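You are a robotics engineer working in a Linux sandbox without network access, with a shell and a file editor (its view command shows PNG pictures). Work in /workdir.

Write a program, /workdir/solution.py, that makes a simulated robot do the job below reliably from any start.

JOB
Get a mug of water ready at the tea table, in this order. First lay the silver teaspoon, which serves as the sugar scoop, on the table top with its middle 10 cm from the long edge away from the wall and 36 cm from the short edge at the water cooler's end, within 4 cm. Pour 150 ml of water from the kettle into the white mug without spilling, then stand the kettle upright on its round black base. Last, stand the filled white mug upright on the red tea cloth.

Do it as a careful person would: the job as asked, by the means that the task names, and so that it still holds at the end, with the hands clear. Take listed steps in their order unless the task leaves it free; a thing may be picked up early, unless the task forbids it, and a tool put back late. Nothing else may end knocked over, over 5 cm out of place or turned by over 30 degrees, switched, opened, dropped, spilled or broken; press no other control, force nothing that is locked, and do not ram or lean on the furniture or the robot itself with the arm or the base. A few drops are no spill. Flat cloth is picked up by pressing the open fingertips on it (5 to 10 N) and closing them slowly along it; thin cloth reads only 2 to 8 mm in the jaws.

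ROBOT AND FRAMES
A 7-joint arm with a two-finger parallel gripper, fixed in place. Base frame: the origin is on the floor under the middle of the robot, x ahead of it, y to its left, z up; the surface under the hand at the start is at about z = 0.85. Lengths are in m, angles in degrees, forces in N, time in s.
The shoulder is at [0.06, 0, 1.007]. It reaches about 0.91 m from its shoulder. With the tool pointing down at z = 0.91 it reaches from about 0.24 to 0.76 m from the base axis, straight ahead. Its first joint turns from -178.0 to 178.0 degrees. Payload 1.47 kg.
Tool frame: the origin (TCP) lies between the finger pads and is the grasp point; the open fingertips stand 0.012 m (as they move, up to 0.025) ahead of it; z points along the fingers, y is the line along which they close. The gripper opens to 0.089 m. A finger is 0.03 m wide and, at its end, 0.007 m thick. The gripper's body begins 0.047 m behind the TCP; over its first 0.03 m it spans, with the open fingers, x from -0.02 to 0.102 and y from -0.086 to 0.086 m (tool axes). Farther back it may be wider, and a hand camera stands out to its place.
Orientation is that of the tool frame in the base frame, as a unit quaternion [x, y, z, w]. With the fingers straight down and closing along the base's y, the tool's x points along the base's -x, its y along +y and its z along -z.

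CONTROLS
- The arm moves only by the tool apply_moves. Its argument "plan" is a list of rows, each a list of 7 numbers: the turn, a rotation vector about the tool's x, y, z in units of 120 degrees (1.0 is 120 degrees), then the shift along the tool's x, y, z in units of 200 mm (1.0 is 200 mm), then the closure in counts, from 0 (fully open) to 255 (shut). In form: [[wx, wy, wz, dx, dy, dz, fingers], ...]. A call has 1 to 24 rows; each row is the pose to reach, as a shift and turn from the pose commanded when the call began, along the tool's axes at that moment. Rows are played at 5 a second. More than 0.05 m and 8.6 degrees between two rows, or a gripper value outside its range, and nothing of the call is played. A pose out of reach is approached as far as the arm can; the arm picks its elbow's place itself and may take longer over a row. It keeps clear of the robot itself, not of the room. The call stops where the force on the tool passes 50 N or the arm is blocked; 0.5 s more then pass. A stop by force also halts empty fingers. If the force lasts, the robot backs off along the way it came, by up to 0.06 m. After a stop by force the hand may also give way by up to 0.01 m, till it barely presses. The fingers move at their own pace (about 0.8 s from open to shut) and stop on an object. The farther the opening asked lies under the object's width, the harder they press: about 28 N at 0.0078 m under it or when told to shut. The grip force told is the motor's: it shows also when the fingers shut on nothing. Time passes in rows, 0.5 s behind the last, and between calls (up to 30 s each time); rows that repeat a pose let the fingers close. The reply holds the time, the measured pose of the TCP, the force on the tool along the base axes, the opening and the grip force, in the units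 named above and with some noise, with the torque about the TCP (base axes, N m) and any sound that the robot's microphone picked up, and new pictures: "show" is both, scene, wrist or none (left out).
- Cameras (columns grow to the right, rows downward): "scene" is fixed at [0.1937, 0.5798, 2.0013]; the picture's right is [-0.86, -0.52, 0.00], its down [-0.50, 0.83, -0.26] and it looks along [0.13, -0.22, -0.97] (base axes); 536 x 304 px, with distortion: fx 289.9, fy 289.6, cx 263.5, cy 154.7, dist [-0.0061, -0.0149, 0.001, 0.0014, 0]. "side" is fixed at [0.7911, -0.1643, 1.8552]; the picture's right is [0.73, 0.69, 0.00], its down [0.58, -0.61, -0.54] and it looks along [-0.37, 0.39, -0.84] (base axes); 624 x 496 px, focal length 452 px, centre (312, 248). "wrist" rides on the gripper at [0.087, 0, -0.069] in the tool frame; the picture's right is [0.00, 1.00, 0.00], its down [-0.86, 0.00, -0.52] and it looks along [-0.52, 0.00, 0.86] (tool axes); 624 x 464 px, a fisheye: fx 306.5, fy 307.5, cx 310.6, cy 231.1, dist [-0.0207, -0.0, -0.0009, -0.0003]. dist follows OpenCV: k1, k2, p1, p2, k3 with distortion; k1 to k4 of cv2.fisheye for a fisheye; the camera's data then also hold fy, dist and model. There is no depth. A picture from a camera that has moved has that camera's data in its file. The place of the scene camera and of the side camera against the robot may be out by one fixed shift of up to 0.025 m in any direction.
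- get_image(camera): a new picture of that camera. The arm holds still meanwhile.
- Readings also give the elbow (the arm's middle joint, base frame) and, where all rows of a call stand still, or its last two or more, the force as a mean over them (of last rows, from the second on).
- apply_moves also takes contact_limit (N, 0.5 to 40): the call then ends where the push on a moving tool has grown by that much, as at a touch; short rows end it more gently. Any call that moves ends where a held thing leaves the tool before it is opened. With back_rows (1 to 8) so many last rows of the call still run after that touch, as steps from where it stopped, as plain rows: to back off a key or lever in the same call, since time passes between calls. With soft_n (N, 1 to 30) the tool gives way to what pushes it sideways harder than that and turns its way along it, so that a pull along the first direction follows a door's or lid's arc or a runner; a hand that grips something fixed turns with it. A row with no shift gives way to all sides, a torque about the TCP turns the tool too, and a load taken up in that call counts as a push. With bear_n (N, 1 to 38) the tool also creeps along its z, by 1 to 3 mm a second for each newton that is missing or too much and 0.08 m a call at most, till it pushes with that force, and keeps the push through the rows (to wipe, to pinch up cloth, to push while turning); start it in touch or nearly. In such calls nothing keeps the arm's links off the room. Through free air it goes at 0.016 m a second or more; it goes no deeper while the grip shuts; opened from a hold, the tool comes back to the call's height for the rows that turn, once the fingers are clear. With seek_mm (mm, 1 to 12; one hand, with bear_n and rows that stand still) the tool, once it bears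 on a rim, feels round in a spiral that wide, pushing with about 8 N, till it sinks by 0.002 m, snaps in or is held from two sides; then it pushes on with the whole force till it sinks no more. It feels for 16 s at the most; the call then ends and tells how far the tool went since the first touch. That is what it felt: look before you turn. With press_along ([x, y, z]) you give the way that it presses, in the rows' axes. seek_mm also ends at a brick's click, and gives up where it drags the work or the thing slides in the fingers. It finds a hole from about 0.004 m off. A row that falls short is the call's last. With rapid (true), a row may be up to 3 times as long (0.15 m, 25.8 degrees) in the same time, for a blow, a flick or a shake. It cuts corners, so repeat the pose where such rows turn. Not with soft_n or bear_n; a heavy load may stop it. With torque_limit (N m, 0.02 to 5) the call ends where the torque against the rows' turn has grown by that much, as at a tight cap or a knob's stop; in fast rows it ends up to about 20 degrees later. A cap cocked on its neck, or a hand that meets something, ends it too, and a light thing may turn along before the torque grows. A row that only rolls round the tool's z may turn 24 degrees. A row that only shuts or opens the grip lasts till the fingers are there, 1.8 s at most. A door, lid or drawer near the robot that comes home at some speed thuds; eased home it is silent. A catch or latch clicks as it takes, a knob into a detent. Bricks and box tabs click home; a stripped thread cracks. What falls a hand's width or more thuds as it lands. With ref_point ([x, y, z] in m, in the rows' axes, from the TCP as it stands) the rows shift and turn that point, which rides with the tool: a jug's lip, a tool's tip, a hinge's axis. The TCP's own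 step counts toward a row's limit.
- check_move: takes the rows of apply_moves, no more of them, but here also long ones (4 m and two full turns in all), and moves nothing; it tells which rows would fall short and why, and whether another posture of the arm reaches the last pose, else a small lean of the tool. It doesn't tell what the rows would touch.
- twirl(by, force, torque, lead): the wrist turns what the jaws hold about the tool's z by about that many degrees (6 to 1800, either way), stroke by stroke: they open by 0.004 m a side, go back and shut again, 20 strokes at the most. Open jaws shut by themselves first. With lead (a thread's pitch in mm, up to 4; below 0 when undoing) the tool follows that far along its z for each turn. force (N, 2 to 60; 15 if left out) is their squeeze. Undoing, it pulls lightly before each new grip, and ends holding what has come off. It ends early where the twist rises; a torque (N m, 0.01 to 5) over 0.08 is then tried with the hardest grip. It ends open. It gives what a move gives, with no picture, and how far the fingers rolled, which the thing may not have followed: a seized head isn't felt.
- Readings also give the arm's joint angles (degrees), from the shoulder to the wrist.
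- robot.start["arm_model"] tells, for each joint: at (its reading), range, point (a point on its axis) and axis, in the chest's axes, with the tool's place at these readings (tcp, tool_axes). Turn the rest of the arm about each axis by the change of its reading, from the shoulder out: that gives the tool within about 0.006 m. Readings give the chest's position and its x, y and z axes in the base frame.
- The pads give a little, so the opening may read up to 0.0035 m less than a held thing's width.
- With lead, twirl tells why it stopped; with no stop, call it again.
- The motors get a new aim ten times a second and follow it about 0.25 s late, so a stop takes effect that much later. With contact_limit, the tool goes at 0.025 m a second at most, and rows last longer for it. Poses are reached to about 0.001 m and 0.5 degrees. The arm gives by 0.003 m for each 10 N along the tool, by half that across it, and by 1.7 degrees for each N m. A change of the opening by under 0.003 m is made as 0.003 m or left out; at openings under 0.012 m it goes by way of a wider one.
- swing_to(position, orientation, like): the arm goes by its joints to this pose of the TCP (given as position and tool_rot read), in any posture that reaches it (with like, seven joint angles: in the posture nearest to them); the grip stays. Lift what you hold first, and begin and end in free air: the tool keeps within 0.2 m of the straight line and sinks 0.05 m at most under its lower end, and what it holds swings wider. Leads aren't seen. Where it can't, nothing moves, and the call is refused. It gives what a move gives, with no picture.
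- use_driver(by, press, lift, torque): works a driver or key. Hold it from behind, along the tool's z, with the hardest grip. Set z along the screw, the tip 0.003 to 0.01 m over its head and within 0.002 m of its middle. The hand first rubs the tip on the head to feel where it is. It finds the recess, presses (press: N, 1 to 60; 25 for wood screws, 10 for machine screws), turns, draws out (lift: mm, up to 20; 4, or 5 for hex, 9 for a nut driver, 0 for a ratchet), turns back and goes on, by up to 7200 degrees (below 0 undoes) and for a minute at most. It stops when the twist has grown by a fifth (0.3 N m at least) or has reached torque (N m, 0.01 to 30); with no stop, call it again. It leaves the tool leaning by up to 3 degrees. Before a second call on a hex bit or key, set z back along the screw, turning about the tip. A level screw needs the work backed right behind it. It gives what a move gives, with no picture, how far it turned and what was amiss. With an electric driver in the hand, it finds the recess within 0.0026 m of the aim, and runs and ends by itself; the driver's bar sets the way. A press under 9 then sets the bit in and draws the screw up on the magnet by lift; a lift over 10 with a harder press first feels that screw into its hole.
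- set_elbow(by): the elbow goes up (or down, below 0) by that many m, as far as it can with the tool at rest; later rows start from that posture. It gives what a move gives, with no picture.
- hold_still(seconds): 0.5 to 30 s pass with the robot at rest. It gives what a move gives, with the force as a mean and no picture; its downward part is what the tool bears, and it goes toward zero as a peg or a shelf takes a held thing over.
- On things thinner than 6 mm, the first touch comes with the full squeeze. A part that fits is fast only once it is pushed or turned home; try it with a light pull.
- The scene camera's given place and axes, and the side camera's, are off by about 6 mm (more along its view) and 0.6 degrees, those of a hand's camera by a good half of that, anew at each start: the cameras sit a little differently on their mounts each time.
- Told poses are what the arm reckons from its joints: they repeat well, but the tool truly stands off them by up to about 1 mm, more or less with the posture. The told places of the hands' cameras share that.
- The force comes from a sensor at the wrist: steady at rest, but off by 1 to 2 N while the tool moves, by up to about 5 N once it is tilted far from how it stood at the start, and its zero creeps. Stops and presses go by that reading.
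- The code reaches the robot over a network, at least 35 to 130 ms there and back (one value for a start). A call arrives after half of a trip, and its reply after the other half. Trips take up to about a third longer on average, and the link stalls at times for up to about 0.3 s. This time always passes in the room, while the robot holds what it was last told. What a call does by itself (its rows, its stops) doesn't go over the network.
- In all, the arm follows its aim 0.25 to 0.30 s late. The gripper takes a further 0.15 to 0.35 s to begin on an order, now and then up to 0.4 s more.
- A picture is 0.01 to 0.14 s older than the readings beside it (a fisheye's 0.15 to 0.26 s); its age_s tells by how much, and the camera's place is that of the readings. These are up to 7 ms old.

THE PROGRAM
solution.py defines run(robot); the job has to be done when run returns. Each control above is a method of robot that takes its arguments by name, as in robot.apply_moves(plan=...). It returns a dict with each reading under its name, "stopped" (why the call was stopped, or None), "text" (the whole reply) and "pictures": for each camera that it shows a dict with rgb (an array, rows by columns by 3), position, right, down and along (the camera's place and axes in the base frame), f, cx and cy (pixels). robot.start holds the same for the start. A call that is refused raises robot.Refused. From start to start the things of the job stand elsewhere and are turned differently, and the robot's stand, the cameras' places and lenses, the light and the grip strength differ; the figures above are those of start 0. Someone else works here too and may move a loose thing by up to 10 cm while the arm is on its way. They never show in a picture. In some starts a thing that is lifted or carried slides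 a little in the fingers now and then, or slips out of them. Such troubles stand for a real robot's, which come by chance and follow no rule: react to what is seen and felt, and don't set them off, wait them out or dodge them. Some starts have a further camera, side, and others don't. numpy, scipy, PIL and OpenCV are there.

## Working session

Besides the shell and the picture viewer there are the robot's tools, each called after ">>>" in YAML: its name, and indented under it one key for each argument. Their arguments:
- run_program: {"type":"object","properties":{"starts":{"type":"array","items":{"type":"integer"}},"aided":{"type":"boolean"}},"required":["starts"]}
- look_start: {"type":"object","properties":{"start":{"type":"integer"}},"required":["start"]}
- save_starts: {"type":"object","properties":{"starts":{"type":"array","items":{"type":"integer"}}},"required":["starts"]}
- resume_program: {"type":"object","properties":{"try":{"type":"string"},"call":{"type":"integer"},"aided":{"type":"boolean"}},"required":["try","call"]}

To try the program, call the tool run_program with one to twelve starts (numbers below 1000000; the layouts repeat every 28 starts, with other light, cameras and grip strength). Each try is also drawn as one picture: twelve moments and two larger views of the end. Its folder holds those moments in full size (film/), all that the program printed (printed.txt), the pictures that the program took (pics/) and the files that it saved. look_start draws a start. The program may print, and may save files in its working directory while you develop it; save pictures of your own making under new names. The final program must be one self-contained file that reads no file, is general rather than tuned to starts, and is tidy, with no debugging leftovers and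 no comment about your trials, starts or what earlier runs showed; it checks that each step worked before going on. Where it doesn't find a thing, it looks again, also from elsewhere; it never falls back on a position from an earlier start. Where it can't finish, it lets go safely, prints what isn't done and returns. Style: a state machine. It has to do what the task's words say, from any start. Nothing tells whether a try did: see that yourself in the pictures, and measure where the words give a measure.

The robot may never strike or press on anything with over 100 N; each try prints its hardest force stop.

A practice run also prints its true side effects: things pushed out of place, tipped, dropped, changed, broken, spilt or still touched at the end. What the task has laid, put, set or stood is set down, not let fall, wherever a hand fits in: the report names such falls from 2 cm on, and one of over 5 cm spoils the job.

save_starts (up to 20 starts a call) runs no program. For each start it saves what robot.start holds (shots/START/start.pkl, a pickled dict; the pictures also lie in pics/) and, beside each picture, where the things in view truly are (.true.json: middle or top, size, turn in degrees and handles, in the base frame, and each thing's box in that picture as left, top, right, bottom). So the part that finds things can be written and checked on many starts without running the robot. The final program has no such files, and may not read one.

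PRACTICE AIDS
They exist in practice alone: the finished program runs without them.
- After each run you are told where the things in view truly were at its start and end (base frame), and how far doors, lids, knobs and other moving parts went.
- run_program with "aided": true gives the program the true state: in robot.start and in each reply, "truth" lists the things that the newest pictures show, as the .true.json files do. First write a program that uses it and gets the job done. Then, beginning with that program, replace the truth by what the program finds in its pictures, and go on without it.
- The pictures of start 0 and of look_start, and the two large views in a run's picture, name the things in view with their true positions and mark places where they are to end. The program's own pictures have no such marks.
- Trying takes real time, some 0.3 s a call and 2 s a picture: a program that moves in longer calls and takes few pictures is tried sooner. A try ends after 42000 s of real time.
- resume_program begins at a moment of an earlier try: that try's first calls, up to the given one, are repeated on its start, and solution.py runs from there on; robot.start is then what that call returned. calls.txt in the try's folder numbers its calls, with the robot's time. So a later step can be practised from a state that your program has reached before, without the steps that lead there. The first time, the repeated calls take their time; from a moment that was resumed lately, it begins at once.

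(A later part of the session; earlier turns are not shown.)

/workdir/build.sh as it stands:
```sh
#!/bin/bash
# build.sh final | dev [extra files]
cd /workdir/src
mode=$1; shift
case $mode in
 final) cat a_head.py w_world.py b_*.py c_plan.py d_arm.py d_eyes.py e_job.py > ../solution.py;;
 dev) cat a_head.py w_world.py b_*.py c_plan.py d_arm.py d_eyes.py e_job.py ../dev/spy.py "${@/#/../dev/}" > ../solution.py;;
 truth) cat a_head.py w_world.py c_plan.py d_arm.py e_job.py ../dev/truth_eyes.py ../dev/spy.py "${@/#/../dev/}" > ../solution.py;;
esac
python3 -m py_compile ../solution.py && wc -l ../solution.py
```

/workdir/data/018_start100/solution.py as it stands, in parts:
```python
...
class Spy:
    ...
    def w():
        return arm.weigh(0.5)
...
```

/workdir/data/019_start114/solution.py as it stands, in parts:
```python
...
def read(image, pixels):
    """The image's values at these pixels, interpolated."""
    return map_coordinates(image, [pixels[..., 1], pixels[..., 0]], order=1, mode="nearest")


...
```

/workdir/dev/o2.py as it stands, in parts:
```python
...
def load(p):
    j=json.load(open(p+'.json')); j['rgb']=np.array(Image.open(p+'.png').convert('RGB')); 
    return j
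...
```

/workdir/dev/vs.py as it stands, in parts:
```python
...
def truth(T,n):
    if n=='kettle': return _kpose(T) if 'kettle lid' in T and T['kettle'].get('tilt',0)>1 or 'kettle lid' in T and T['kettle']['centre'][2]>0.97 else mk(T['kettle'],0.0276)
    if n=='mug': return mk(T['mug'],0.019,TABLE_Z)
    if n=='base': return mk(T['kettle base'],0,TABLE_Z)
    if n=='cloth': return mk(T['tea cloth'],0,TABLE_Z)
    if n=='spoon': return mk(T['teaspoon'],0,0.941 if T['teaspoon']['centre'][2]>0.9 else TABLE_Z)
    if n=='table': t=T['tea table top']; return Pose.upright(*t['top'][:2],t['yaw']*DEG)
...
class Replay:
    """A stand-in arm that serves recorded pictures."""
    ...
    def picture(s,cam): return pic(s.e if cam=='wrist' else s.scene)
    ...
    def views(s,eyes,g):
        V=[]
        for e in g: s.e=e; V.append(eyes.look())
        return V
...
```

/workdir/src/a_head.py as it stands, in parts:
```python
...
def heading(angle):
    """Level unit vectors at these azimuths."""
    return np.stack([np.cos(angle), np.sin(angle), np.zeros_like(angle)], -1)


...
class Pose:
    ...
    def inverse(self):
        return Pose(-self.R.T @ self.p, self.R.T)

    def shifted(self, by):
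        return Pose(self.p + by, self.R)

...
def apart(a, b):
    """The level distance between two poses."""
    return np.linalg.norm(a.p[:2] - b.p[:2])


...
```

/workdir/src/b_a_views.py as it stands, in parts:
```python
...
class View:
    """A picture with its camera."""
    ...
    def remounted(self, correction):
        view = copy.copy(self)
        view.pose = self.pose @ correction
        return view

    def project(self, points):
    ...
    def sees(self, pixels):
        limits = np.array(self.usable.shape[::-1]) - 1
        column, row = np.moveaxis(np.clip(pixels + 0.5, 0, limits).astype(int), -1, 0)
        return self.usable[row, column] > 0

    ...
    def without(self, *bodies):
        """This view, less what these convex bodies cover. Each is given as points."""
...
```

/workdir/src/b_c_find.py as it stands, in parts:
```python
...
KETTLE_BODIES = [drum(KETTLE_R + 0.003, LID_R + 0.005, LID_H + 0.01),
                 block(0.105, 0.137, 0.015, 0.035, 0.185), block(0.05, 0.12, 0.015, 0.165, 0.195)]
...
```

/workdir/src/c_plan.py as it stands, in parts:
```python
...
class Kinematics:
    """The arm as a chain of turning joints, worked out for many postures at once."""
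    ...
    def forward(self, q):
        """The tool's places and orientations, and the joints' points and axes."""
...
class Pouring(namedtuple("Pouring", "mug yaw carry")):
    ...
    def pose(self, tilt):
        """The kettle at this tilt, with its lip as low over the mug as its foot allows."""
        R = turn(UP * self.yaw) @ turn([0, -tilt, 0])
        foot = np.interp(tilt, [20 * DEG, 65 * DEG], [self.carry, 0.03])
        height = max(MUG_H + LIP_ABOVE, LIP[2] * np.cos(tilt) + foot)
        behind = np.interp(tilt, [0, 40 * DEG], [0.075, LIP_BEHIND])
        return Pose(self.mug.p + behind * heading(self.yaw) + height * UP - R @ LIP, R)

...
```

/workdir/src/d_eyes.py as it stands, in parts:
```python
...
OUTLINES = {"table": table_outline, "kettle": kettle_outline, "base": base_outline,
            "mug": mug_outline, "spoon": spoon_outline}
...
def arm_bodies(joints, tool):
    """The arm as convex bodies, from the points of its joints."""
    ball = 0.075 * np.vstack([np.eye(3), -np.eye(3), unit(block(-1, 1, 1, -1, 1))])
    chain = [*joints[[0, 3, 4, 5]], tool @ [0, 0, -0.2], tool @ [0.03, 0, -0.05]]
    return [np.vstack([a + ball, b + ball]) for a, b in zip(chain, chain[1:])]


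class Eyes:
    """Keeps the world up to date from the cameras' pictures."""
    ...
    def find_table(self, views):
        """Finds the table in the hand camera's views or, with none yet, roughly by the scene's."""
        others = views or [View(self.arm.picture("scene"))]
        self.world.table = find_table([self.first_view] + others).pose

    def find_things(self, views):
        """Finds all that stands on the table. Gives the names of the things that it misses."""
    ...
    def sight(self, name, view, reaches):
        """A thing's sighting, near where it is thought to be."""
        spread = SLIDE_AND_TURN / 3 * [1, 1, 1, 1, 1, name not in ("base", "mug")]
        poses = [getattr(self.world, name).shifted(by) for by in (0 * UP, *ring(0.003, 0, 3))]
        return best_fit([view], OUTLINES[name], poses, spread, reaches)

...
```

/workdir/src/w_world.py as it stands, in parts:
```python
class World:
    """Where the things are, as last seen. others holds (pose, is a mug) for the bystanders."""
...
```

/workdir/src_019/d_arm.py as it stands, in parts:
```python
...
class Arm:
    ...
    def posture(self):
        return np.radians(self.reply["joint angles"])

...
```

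```bash
cd /workdir; ./build.sh final; awk 'length>100 {print FILENAME": "FNR": "length}' src/*.py | wc -l;  awk 'length>100 {print FILENAME":"FNR": "$0}' src/*.py; python3 - <<'EOF'
import ast,re,collections
s=open('/workdir/solution.py').read()
t=ast.parse(s)
names=collections.Counter(re.findall(r'[A-Za-z_][A-Za-z_0-9]*',s))
defs=set()
for n in ast.walk(t):
    if isinstance(n,(ast.FunctionDef,ast.ClassDef)): defs.add(n.name)
    if isinstance(n,ast.Name) and isinstance(n.ctx,ast.Store): defs.add(n.id)
    if isinstance(n,ast.Attribute) and isinstance(n.ctx,ast.Store): defs.add(n.attr)
    if isinstance(n,ast.arg): defs.add(n.arg)
    if isinstance(n,(ast.Import,ast.ImportFrom)):
        for a in n.names: defs.add(a.asname or a.name)
print([d for d in defs if names[d]<2])
EOF
```

```text
1938 ../solution.py
27
src/b_a_views.py:54:             "tan": ramp(np.minimum(green - blue, red - green) / top, 0.08, 0.16) * ramp(top, 0.85, 1.05),
src/b_a_views.py:86:         """How much brighter each outside point is than its inside one, and whether both are seen."""
src/b_a_views.py:173:             x = x - np.linalg.solve(weighted @ slopes.T + 4 * np.eye(len(x)), weighted @ miss + 4 * x)
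src/b_b_shapes.py:96:     parts = joined(*handle, kept(collar, outward @ unit(eye - COLLAR_AT) > 0.4), *flanks(eye), *spout,
src/b_c_find.py:58:     return [Pose(place, turn(UP * ALL_YAWS[i])) for i in peaks(scores, heading(ALL_YAWS), count, 0.4)]
src/b_c_find.py:101:     scores = np.sum(seen * (ramp(np.where(signs, signs * contrast, np.abs(contrast)), 0.05, 0.4) - 0.25), 1)
src/c_plan.py:264:         centres = np.hstack([hand, joints[:, 5:6] + FOREARM[:, :1] * along[:, None], joints[:, 3:4]])
src/c_plan.py:267:                          (np.linalg.norm(centres[..., :2] - MAST_AT, axis=-1) - radii).min(1) - 0.012)
src/c_plan.py:289:         rooms, _ = self.rate([[a] for a in poses], opening, Obstacles(self.world, without), posture, load)
src/c_plan.py:361:             if TABLE_Z + height > spot[2] and (name == "kettle" or TABLE_Z + height > start.p[2] - 0.03):
src/c_plan.py:372:             rooms = np.minimum(rooms, world.inside_edge([[a.p for a in way[1:]] for way in plans]).min(1) - 0.02)
src/c_plan.py:384:         return best_of(rooms, 0.002 * np.arange(len(grips)), q, grips, lambda grip, posture: self.haul(
src/c_plan.py:390:         grips = [down_grip(UP * (0.0005 + 0.015 * abs(np.sin(lean))), lean, way).backed(fingertip(0))
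src/c_plan.py:403:         """From which side to pour, and still reach the base. The plan is (a Pouring, the way there)."""
src/c_plan.py:423:         """How to take the kettle so that it can pour and reach its base. Level grips are preferred."""
src/c_plan.py:432:         return best_of(rooms, [0.05 * grip.R[2, 2] ** 2 for grip in LOOP_GRIPS], q, LOOP_GRIPS, sequel)
src/c_plan.py:461:         gaps = [things.clearance(np.array([a @ how.shell[:, :3] for a in way]), how.shell[:, 3]).min()
src/c_plan.py:467:         rooms, q = self.rate([[(start @ grip).backed(how.approach)] + [a @ grip for a in [start] + way]
src/c_plan.py:475:         lifted = self.reach("kettle", LOOP_GRIPS, Obstacles(world, ("kettle",)), world)[0].max() > LEAST_ROOM
src/d_arm.py:177:         settled = self.weighings >= LEAST_WEIGHINGS or self.weighings > 1 and self.pending.mean() < 0
src/d_eyes.py:111:         sightings, correction = fit_together(guesses + [self.fingers], (8, 5, 3, 2, 2), MOUNT_SPREAD)
src/d_eyes.py:145:         """The water in ml, by its bluish edge on the mug's far inner wall. None if it is unclear."""
src/d_eyes.py:174:         slant = np.arccos(2 * HANDLE_R / np.hypot(width, FINGER_WIDTH)) - np.arctan2(FINGER_WIDTH, width)
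src/d_eyes.py:175:         seen = find_held_kettle(self.look(), tool, taken, np.sign(lever * taken.R[0, 1]) * max(slant, 0))
src/e_job.py:78:         """Shifts the hand, empty or with the kettle, out of a place that is too tight to plan from."""
src/e_job.py:108:             pose = self.planner.view(table @ [x + shift, -0.1, 0], (0.52, 0.48, 0.44), np.radians(slopes),
src/e_job.py:192:         The mug goes low over the table. If it slides down in the fingers, it is left where it lands.
['seat_kettle', 'take_mug', 'recover', 'give_up', 'take_kettle', '__matmul__', 'take_spoon', 'make_room', 'set_mug', 'lay_spoon']
```

```bash
cd /workdir/dev; cat vs.py; cat diag.py | head -120
```

```text
from ds import *
from common import save,load
import sys,time
from scipy.optimize import least_squares
def src(*fs): return ''.join(open(f).read() for f in fs)
exec(src('/workdir/src/a_head.py','/workdir/src/w_world.py',*sorted(glob.glob('/workdir/src/b_*.py')),'/workdir/src/c_plan.py','/workdir/src/d_arm.py','/workdir/src/d_eyes.py'))
SIFT={s:Pose(x[:3],turn(x[3:])) for s,x in pickle.load(open('/workdir/dev/mounts.pkl','rb')).items()}
def pose_in(r): return Pose(r['position'],Rotation.from_quat(r['tool_rot']).as_matrix())
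_s=open('/workdir/dev/spy.py').read(); exec(_s[_s.index('def _tr'):_s.index('class Spy')])
def draw(view,items,sc=2,gamma=0.7):
    im=cv2.resize((255*np.clip(view.rgb/255,0,1)**gamma*(0.55+0.45*view.usable[...,None])).astype(np.uint8),None,fx=sc,fy=sc,interpolation=cv2.INTER_CUBIC)
    for P,col in items:
        for u in view.project(P): cv2.circle(im,tuple(np.round(((u+0.5)*sc-0.5)*16).astype(int).tolist()),14,col,-1,cv2.LINE_AA,4)
    return im
def tile(ims,cols,f='sheet.png'):
    H=max(i.shape[0] for i in ims);W=max(i.shape[1] for i in ims); M=np.zeros((H*((len(ims)+cols-1)//cols),W*cols,3),np.uint8)
    for k,i in enumerate(ims): M[k//cols*H:k//cols*H+i.shape[0],k%cols*W:k%cols*W+i.shape[1]]=i
    save(f,M)
_M={}
def mount(s):
    if s not in _M:
        d=[x for x in sorted(glob.glob(f'/workdir/data/*_start{s}')) if os.path.exists(x+'/pics/000_wrist.png')][0]
        e=[e for e in pictures(d) if e['cam']=='wrist'][0]; _M[s]=fit_together([Guess([View(pic(e))],fingers_outline,pose_in(e['last']),FIXED)],(24,12,6,3,2),[0.004]*3+[0.006]*3)[1]
    return _M[s]
def mk(o,off,z=None):
    y=o.get('yaw',0)*DEG; c=np.array(o['centre'])-off*heading(y); return Pose.upright(c[0],c[1],y,o['foot_top_z'][0] if z is None else z)
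def truth(T,n):
    if n=='kettle': return _kpose(T) if 'kettle lid' in T and T['kettle'].get('tilt',0)>1 or 'kettle lid' in T and T['kettle']['centre'][2]>0.97 else mk(T['kettle'],0.0276)
    if n=='mug': return mk(T['mug'],0.019,TABLE_Z)
    if n=='base': return mk(T['kettle base'],0,TABLE_Z)
    if n=='cloth': return mk(T['tea cloth'],0,TABLE_Z)
    if n=='spoon': return mk(T['teaspoon'],0,0.941 if T['teaspoon']['centre'][2]>0.9 else TABLE_Z)
    if n=='table': t=T['tea table top']; return Pose.upright(*t['top'][:2],t['yaw']*DEG)
def rect(v,pose,ax,x0,x1,y0,y1,res,off=(0,0,0),grid=0.01,gamma=0.6):
    xs=np.arange(x0,x1,res); ys=np.arange(y1,y0,-res); I=np.eye(3)
    P=pose@(np.array(off)+xs[None,:,None]*I[ax[0]]+ys[:,None,None]*I[ax[1]])
    uv=v.project(P).astype(np.float32); im=cv2.remap(v.rgb,uv[...,0],uv[...,1],cv2.INTER_CUBIC); im=(255*np.clip(im/255.,0,1)**gamma).astype(np.uint8)
    for x in np.arange(np.ceil(x0/grid),x1/grid):
        for y in np.arange(np.ceil(y0/grid),y1/grid):
            c=(int(round((x*grid-x0)/res)),int(round((y1-y*grid)/res))); big=x%5==0 and y%5==0
            cv2.circle(im,c,2 if big else 1,(255,0,0) if big else (0,255,255),-1)
            if big: cv2.putText(im,'%d,%d'%(round(x*grid*1000),round(y*grid*1000)),(c[0]+3,c[1]-3),0,0.35,(255,255,0),1)
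    return im
def hand_bodies(tool,opening):
    half,tip=opening/2,0.025-0.013*(opening/FULL_OPENING)**2
    out=[]
    for sd in(-1,1):
        out.append([(x,sd*(half+y),tip+z) for x in(-0.017,0.018) for y,z in((-0.001,-0.001),(0.009,-0.001),(0.014,-0.045),(-0.001,-0.05))])
        out.append([(x,sd*(half+y),tip+z) for x in(-0.017,0.022) for y,z in((0.0,-0.042),(0.02,-0.04),(0.044,-0.062),(0.03,-0.085),(-0.008,-0.085))])
    return [tool@np.array(b) for b in out]
def wview(e,s):
    v=View(pic(e)).remounted(mount(s)); v.usable[405:]=0; return v.without(*hand_bodies(pose_in(e['last']),e['last']['opening']))

def balance(v,table):
    px=v.project(table@grid(0.44,0.2,0.02)); px=px[v.sees(px)]
    v.balance(np.median([read(v.rgb[...,i],px) for i in range(3)],1)); return v

class Replay:
    """A stand-in arm that serves recorded pictures."""
    def __init__(s,d):
        s.P=pictures(d); e=[e for e in s.P if e['cam']=='wrist'][0]; s.e=e; s.robot=s
        s.start=dict(e['last'],pictures={'wrist':pic(e)}); s.scene=s.P[0]
    pose=property(lambda s:pose_in(s.e['last'])); width=property(lambda s:s.e['last']['opening']); posture=property(lambda s:np.radians(s.e['last']['joint angles']))
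    def picture(s,cam): return pic(s.e if cam=='wrist' else s.scene)
    def groups(s):
        out=[];g=[]
        for e in s.P:
            if e['tag'].startswith('survey'):
                if e['cam']=='wrist': g.append(e)
                elif g: out.append((g,e)); g=[]
        return out
    def views(s,eyes,g):
        V=[]
        for e in g: s.e=e; V.append(eyes.look())
        return V
def err(p,t): return '%s %.1f'%(np.round((p.p-t.p)*1000).astype(int),wrap(p.yaw-t.yaw)/DEG)

WALL_LIMIT=16000
def _true(n):
    T=JOB.arm.robot.T
    def mk(o,off,z=None):
        y=o.get('yaw',0)*DEG; c=np.array(o['centre'])-off*heading(y); return Pose.upright(c[0],c[1],y,o['foot_top_z'][0] if z is None else z)
    try:
        if n=='kettle': return _kpose(T) if (JOB.aloft and JOB.held=='kettle') else mk(T['kettle'],0.0276)
        return {'mug':lambda:mk(T['mug'],0.019),'base':lambda:mk(T['kettle base'],0),'cloth':lambda:mk(T['tea cloth'],0),'spoon':lambda:mk(T['teaspoon'],0)}[n]()
    except KeyError: return None
def _err(p,n):
    t=_true(n)
    return '?' if t is None or p is None else '%.0f,%.0f/%.0f'%(*((p.p-t.p)[:2]*1000),wrap(p.yaw-t.yaw)/DEG*(n in('kettle','spoon','mug')))
def _tagged(cls,name,tag,after=None):
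    f=getattr(cls,name)
    def g(self,*a,**k):
        rb=JOB.arm.robot if JOB else None
        if rb is None: return f(self,*a,**k)
        old=rb.tag; rb.tag=old+':'+tag+(' '+a[0] if a and isinstance(a[0],str) else '')
        try: r=f(self,*a,**k)
        finally: rb.tag=old
        if after: after(self,r,*a)
        return r
    setattr(cls,name,g)
_tagged(Job,'look_round','survey')
_tagged(Eyes,'find_things','survey',lambda s,r,v:print('   found',*['%s %s'%(n,_err(getattr(s.world,n),n)) for n in('spoon','mug','kettle','base','cloth')],'others',len(s.world.others),'MISSING %s'%r if r else ''))
_tagged(Eyes,'look_closely','close'); _tagged(Eyes,'between_fingers','between'); _tagged(Eyes,'seen_from_above','above')
_tagged(Eyes,'sight','',lambda s,r,n,v,re:print('   sight',s.arm.robot.tag.split(':')[1],'q%.2f'%r.share,'shift %.0f'%(1000*apart(r.pose,getattr(s.world,n))),'err',_err(r.pose,n)))
def _held(s,g,taken):
    t=_true('kettle'); d='' if t is None else t.inverse()@s.arm.pose@g.inverse()
    print('   in hand',np.round(turn_of(taken.R@g.R.T)/DEG),'' if t is None else 'err lip %s foot %s'%(np.round((d@LIP-LIP)*1000),np.round(d.p*1000)))
_tagged(Eyes,'kettle_grip','held',_held)
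_tagged(Arm,'swing','swing',lambda s,r,p,q:print('   swing off',np.round((s.posture-q)/DEG)))
def _feel(s,r,goal,force,*a):
    if JOB.held: print('   touch',JOB.held,r,'z %.1f'%(1000*(JOB.carried.p[2]-(goal@JOB.grip.inverse()).p[2]-.012)))
_tagged(Arm,'feel','feel',_feel)
def _go(s,r,*a):
    T=s.arm.robot.T
    if 'kettle base' in T and 'kettle' in T and 'seat' in s.arm.robot.tag: print('   seated',np.round((_true('kettle').p-_true('base').p)*1000),'tilt',T['kettle'].get('tilt'))
_tagged(Job,'let_go','go',_go)
_tagged(Job,'meter_out','meter',lambda s,r,o:print('   poured %.0f onset %.1f'%(s.poured,o/DEG)))
_tagged(Job,'lift_kettle','lift',lambda s,r,g:print('   weight %.2f slope %.0f'%(s.kettle_weight,-np.arcsin(g.R[2,2])/DEG)))
METER=[]
def _mw(s,r,t,load):
    k=_true('kettle'); METER.append((t,s.tilt,load,k.tilt if k else 0))
    print('   m t%.2f tilt %.2f true %.1f load %.3f gone %.0f pend %.0f'%(t,s.tilt/DEG,k.tilt/DEG if k else 0,load,s.poured(t),s.pending.mean()))
_tagged(Meter,'weighed','m',_mw)
_tagged(Eyes,'water_in_mug','gauge',lambda s,r:print('   gauge',r and round(r),'meter %.0f'%JOB.poured))
_tagged(Job,'retrace','retrace',lambda s,r:print('   retraced'))
_tagged(Arm,'raise_elbow','elbow')
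_tagged(Planner,'pour','plan',lambda s,r,k,g,q,*w:None if w or not r.plan else print('   pour plan room %.3f yaw %.0f h %.2f'%(r.room,wrap(r.plan[0].yaw-s.world.table.yaw)/DEG,r.plan[0].carry)))
```

```bash
cd /workdir/dev; export OMP_NUM_THREADS=1 OPENBLAS_NUM_THREADS=1; cat > o17.py <<'EOF'
from vs import *
import vs
rng=np.random.default_rng(0); out={}
def surveys(R):
    G=[];g=[];last=-9
    for e in R.P:
        if e['tag'].startswith('survey') and e['cam']=='wrist':
            if len(g)==3 or (g and e['n']-last>7): G.append(g); g=[]
            g.append(e); last=e['n']
    return G+[g]
for d in sys.argv[1:]:
    R=Replay('/workdir/data/'+d); w=World(); kin=Kinematics(pickle.load(open('/workdir/data/'+d+'/log.pkl','rb'))[0]); eyes=Eyes(R,kin,w); eyes.find_table([])
    S=[e for e in R.P if e['cam']=='scene']
    for g in surveys(R):
        V=R.views(eyes,g); R.scene=[e for e in S if e['n']>g[-1]['n']][0]
        eyes.find_table(V); eyes.find_things(V)
        if w.complete: break
    bias={n:getattr(w,n).p-truth(g[-1]['T'],n).p for n in('mug','base')}
    for e in S:
        t=e['tag'].split(':')[-1].split()
        if t[0]!='above': continue
        n=t[1]; R.e=R.scene=e; k=truth(e['T'],n).shifted(bias[n]*[1,1,0]); K=truth(e['T'],'kettle')
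        joints=kin.forward(R.posture[None])[2][0]
        view=View(R.picture('scene')).remounted(eyes.scene_mount).without(*arm_bodies(joints,R.pose),*(K@b for b in KETTLE_BODIES))
        def tr(p):
            setattr(w,n,p); o=p@OUTLINES[n](p.inverse()@view.pose.p)[0]; vis=view.sees(view.project(o)).mean()
            s=eyes.sight(n,view,(4,2)); return s.share,apart(s.pose,p)*1000,vis,apart(p,k)*1000
        pos=np.array([tr(k.shifted([*rng.normal(size=2)*.0015,0])) for _ in range(3)])
        neg=np.array([tr(k.shifted(rng.uniform(.02,.1)*heading(rng.uniform(0,7)))) for _ in range(40)])
        print(d,e['n'],n,'vis %.2f'%pos[0,2],pos[:,0].round(2),pos[:,1].round(),'neg pass',[(round(a[0],2),round(a[3])) for a in neg if a[2]>=.6 and a[0]>.52 and a[1]<12],'hid',(neg[:,2]<.6).sum(),flush=True)
        out.setdefault(n,[]).append((pos,neg))
for k,L in out.items():
    pos=np.vstack([a for a,b in L]); neg=np.vstack([b for a,b in L]); pos=pos[pos[:,2]>=.6]; n=neg[(neg[:,1]<12)&(neg[:,2]>=.6)]
    print(k,'pos',np.percentile(pos[:,0],[0,5,50]).round(2),'neg',len(neg),len(n),np.percentile(n[:,0],[50,75,90,95,99,100]).round(2))
EOF
python3 o17.py $(ls ../data | grep '^019') > /tmp/a.txt 2>&1 & python3 o17.py $(ls ../data | grep '^018') > /tmp/b.txt 2>&1; wait; cat /tmp/a.txt /tmp/b.txt
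```

```text
Traceback (most recent call last):
  File "/workdir/dev/o17.py", line 21, in <module>
    if t[0]!='above': continue
       ~^^^
IndexError: list index out of range
Traceback (most recent call last):
  File "/workdir/dev/o17.py", line 21, in <module>
    if t[0]!='above': continue
       ~^^^
IndexError: list index out of range
```

```bash
cd /workdir/dev; export OMP_NUM_THREADS=1 OPENBLAS_NUM_THREADS=1; sed -i "s/if t\[0\]!='above'/if not t or t[0]!='above'/" o17.py; python3 o17.py $(ls ../data | grep '^019') > /tmp/a.txt 2>&1 & python3 o17.py $(ls ../data | grep '^018') > /tmp/b.txt 2>&1; wait; cat /tmp/a.txt /tmp/b.txt
```

```text
019_start114 47 mug vis 1.00 [0.92 0.91 0.92] [1. 1. 0.] neg pass [] hid 1
019_start114 50 mug vis 0.47 [0.97 0.97 0.93] [1. 3. 2.] neg pass [] hid 11
019_start114 67 base vis 0.67 [1. 1. 1.] [2. 1. 1.] neg pass [(np.float64(0.73), 26), (np.float64(0.62), 25)] hid 13
019_start114 105 base vis 0.33 [0.7 0.7 0.7] [1. 1. 1.] neg pass [] hid 38
019_start119 47 mug vis 1.00 [0.92 0.92 0.92] [2. 1. 3.] neg pass [] hid 1
019_start119 50 mug vis 1.00 [0.8  0.81 0.81] [2. 1. 3.] neg pass [] hid 7
019_start119 72 base vis 1.00 [1. 1. 1.] [1. 1. 2.] neg pass [(np.float64(0.71), 20)] hid 0
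019_start121 47 mug vis 1.00 [0.89 0.89 0.89] [2. 3. 3.] neg pass [] hid 0
019_start121 51 mug vis 1.00 [0.69 0.71 0.72] [1. 1. 4.] neg pass [] hid 4
019_start121 75 base vis 1.00 [1. 1. 1.] [2. 3. 2.] neg pass [(np.float64(0.54), 48), (np.float64(0.54), 21), (np.float64(0.63), 24), (np.float64(0.53), 20)] hid 0
019_start124 47 mug vis 1.00 [0.86 0.84 0.86] [1. 1. 2.] neg pass [] hid 2
019_start124 50 mug vis 0.81 [0.8  0.9  0.88] [1. 1. 1.] neg pass [] hid 8
019_start124 70 base vis 1.00 [0.85 0.85 0.85] [1. 1. 2.] neg pass [(np.float64(0.52), 23), (np.float64(0.54), 29), (np.float64(0.52), 30), (np.float64(0.54), 21), (np.float64(0.71), 25)] hid 0
019_start124 113 mug vis 1.00 [0.78 0.77 0.7 ] [1. 1. 2.] neg pass [] hid 0
019_start124 116 mug vis 0.98 [0.84 0.78 0.77] [2. 3. 1.] neg pass [] hid 7
019_start124 141 base vis 1.00 [0.9 0.9 0.9] [2. 3. 0.] neg pass [(np.float64(0.62), 20), (np.float64(0.52), 24), (np.float64(0.52), 27), (np.float64(0.52), 23), (np.float64(0.52), 21), (np.float64(0.56), 23), (np.float64(0.52), 23)] hid 0
019_start125 81 mug vis 1.00 [0.84 0.8  0.84] [0. 4. 3.] neg pass [] hid 1
019_start125 84 mug vis 0.56 [0.83 0.83 0.83] [3. 1. 0.] neg pass [] hid 13
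019_start125 105 base vis 1.00 [1. 1. 1.] [2. 1. 3.] neg pass [(np.float64(0.61), 92), (np.float64(0.63), 68), (np.float64(0.58), 26), (np.float64(0.56), 77), (np.float64(0.52), 80), (np.float64(0.52), 59), (np.float64(0.6), 29), (np.float64(0.56), 71), (np.float64(0.58), 62)] hid 0
019_start127 47 mug vis 1.00 [0.92 0.91 0.86] [3. 0. 2.] neg pass [] hid 2
019_start127 50 mug vis 0.73 [0.89 0.83 0.91] [1. 4. 1.] neg pass [] hid 13
019_start127 72 base vis 1.00 [0.96 0.98 0.98] [3. 2. 2.] neg pass [(np.float64(0.52), 26), (np.float64(0.56), 28), (np.float64(0.58), 28)] hid 0
019_start128 45 mug vis 1.00 [0.83 0.84 0.88] [3. 4. 4.] neg pass [(np.float64(0.55), 71)] hid 4
019_start128 48 mug vis 0.48 [0.9  0.83 0.9 ] [3. 3. 0.] neg pass [] hid 20
019_start128 70 base vis 1.00 [1. 1. 1.] [3. 1. 2.] neg pass [(np.float64(0.52), 49), (np.float64(0.58), 35), (np.float64(0.58), 21), (np.float64(0.6), 24), (np.float64(0.54), 20), (np.float64(0.65), 26), (np.float64(0.55), 44), (np.float64(0.58), 27)] hid 0
019_start130 48 mug vis 1.00 [0.95 0.92 0.94] [2. 2. 1.] neg pass [] hid 4
019_start130 51 mug vis 0.73 [0.87 0.87 0.87] [1. 0. 2.] neg pass [] hid 10
019_start130 73 base vis 1.00 [1. 1. 1.] [2. 3. 3.] neg pass [(np.float64(0.71), 25), (np.float64(0.54), 32), (np.float64(0.62), 42), (np.float64(0.56), 21), (np.float64(0.54), 49), (np.float64(0.54), 34), (np.float64(0.52), 54), (np.float64(0.57), 52), (np.float64(0.65), 39)] hid 0
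019_start132 47 mug vis 1.00 [0.94 0.94 0.94] [1. 2. 1.] neg pass [] hid 0
019_start132 50 mug vis 0.98 [0.83 0.81 0.83] [2. 1. 2.] neg pass [] hid 10
019_start132 71 base vis 1.00 [1. 1. 1.] [3. 1. 2.] neg pass [(np.float64(0.54), 47), (np.float64(0.52), 21), (np.float64(0.53), 31)] hid 0
019_start133 48 mug vis 1.00 [0.83 0.88 0.86] [0. 3. 4.] neg pass [] hid 0
019_start133 51 mug vis 1.00 [0.75 0.77 0.77] [3. 0. 0.] neg pass [] hid 3
019_start133 72 base vis 1.00 [1. 1. 1.] [3. 1. 1.] neg pass [] hid 0
019_start136 47 mug vis 1.00 [0.72 0.73 0.77] [1. 0. 2.] neg pass [] hid 5
019_start136 50 mug vis 0.55 [0.72 0.69 0.69] [2. 2. 1.] neg pass [] hid 20
019_start136 73 base vis 1.00 [1. 1. 1.] [2. 2. 1.] neg pass [(np.float64(0.56), 21)] hid 0
019_start138 79 mug vis 1.00 [0.69 0.7  0.7 ] [0. 3. 2.] neg pass [] hid 0
019_start138 82 mug vis 1.00 [0.77 0.75 0.7 ] [2. 1. 0.] neg pass [(np.float64(0.57), 73)] hid 5
019_start138 103 base vis 1.00 [0.98 0.98 0.98] [2. 1. 3.] neg pass [(np.float64(0.6), 43), (np.float64(0.52), 30), (np.float64(0.58), 54), (np.float64(0.56), 41), (np.float64(0.52), 51), (np.float64(0.52), 89), (np.float64(0.54), 25)] hid 0
mug pos [0.69 0.7  0.84] neg 1040 889 [0.23 0.31 0.37 0.39 0.44 0.57]
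base pos [0.85 0.85 1.  ] neg 560 509 [0.33 0.44 0.52 0.56 0.64 0.73]
018_start100 43 mug vis 1.00 [0.95 0.95 0.95] [0. 4. 1.] neg pass [] hid 0
018_start100 46 mug vis 0.56 [0.88 0.85 0.85] [4. 1. 1.] neg pass [] hid 14
018_start100 68 base vis 1.00 [1. 1. 1.] [1. 1. 1.] neg pass [(np.float64(0.58), 25), (np.float64(0.6), 26), (np.float64(0.56), 25)] hid 0
018_start106 45 mug vis 1.00 [0.86 0.86 0.88] [1. 2. 2.] neg pass [] hid 4
018_start106 48 mug vis 0.83 [0.82 0.81 0.84] [1. 4. 0.] neg pass [] hid 6
018_start106 64 base vis 1.00 [1. 1. 1.] [2. 1. 2.] neg pass [(np.float64(0.52), 76), (np.float64(0.52), 92), (np.float64(0.52), 25), (np.float64(0.58), 27)] hid 0
018_start108 45 mug vis 1.00 [0.91 0.91 0.91] [2. 1. 2.] neg pass [] hid 0
018_start108 48 mug vis 1.00 [0.81 0.81 0.84] [1. 2. 2.] neg pass [] hid 7
018_start108 65 base vis 1.00 [1. 1. 1.] [0. 2. 2.] neg pass [(np.float64(0.58), 31), (np.float64(0.52), 43), (np.float64(0.6), 27)] hid 0
018_start110 73 mug vis 1.00 [0.77 0.77 0.78] [1. 1. 1.] neg pass [] hid 1
018_start110 76 mug vis 1.00 [0.81 0.83 0.81] [2. 3. 2.] neg pass [] hid 6
018_start110 90 base vis 1.00 [1. 1. 1.] [2. 2. 2.] neg pass [] hid 0
018_start84 45 mug vis 1.00 [0.83 0.83 0.81] [1. 1. 2.] neg pass [] hid 6
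018_start84 48 mug vis 0.39 [0.55 0.4  0.5 ] [1. 3. 2.] neg pass [] hid 20
018_start84 69 base vis 1.00 [1. 1. 1.] [1. 2. 1.] neg pass [(np.float64(0.52), 28)] hid 0
018_start85 71 mug vis 1.00 [0.95 0.97 0.97] [1. 3. 2.] neg pass [] hid 0
018_start85 74 mug vis 1.00 [0.9  0.87 0.92] [1. 1. 3.] neg pass [] hid 6
018_start85 95 base vis 1.00 [1. 1. 1.] [3. 1. 0.] neg pass [(np.float64(0.52), 46), (np.float64(0.73), 24), (np.float64(0.67), 21), (np.float64(0.71), 22), (np.float64(0.65), 20), (np.float64(0.54), 35)] hid 0
018_start86 45 mug vis 1.00 [0.95 0.94 0.94] [2. 0. 2.] neg pass [] hid 1
018_start86 48 mug vis 0.78 [0.88 0.88 0.81] [3. 1. 3.] neg pass [(np.float64(0.52), 21)] hid 9
018_start86 67 base vis 0.52 [1. 1. 1.] [2. 2. 2.] neg pass [] hid 22
018_start91 46 mug vis 1.00 [0.92 0.92 0.92] [1. 0. 1.] neg pass [] hid 0
018_start91 49 mug vis 1.00 [0.82 0.82 0.79] [1. 1. 1.] neg pass [] hid 3
018_start91 67 base vis 1.00 [1. 1. 1.] [1. 4. 2.] neg pass [(np.float64(0.54), 31), (np.float64(0.52), 28)] hid 0
018_start93 45 mug vis 1.00 [0.75 0.78 0.78] [2. 4. 1.] neg pass [] hid 1
018_start93 48 mug vis 0.78 [0.68 0.71 0.72] [3. 1. 2.] neg pass [] hid 12
018_start93 73 base vis 1.00 [0.94 0.94 0.94] [0. 1. 3.] neg pass [(np.float64(0.54), 30), (np.float64(0.54), 31), (np.float64(0.56), 21), (np.float64(0.52), 25), (np.float64(0.56), 20)] hid 0
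018_start96 45 mug vis 1.00 [0.83 0.83 0.83] [2. 1. 1.] neg pass [] hid 1
018_start96 48 mug vis 0.72 [0.8  0.8  0.79] [1. 3. 1.] neg pass [] hid 8
018_start96 64 base vis 1.00 [0.85 0.88 0.94] [2. 1. 1.] neg pass [(np.float64(0.54), 25)] hid 0
018_start97 96 mug vis 1.00 [0.84 0.86 0.86] [3. 3. 2.] neg pass [] hid 1
018_start97 99 mug vis 0.97 [0.81 0.81 0.81] [3. 2. 2.] neg pass [] hid 5
018_start97 116 base vis 1.00 [1. 1. 1.] [1. 2. 1.] neg pass [(np.float64(0.56), 62), (np.float64(0.52), 90), (np.float64(0.59), 49), (np.float64(0.58), 80), (np.float64(0.52), 65), (np.float64(0.56), 68)] hid 0
Traceback (most recent call last):
  File "/workdir/dev/o17.py", line 12, in <module>
    R=Replay('/workdir/data/'+d); w=World(); kin=Kinematics(pickle.load(open('/workdir/data/'+d+'/log.pkl','rb'))[0]); eyes=Eyes(R,kin,w); eyes.find_table([])
  File "/workdir/dev/vs.py", line 61, in __init__
    s.P=pictures(d); e=[e for e in s.P if e['cam']=='wrist'][0]; s.e=e; s.robot=s
        ~~~~~~~~^^^
  File "/workdir/dev/ds.py", line 4, in pictures
    L=pickle.load(open(d+'/log.pkl','rb')); out=[]; T={}
                  ~~~~^^^^^^^^^^^^^^^^^^^
FileNotFoundError: [Errno 2] No such file or directory: '/workdir/data/018_start99/log.pkl'
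```

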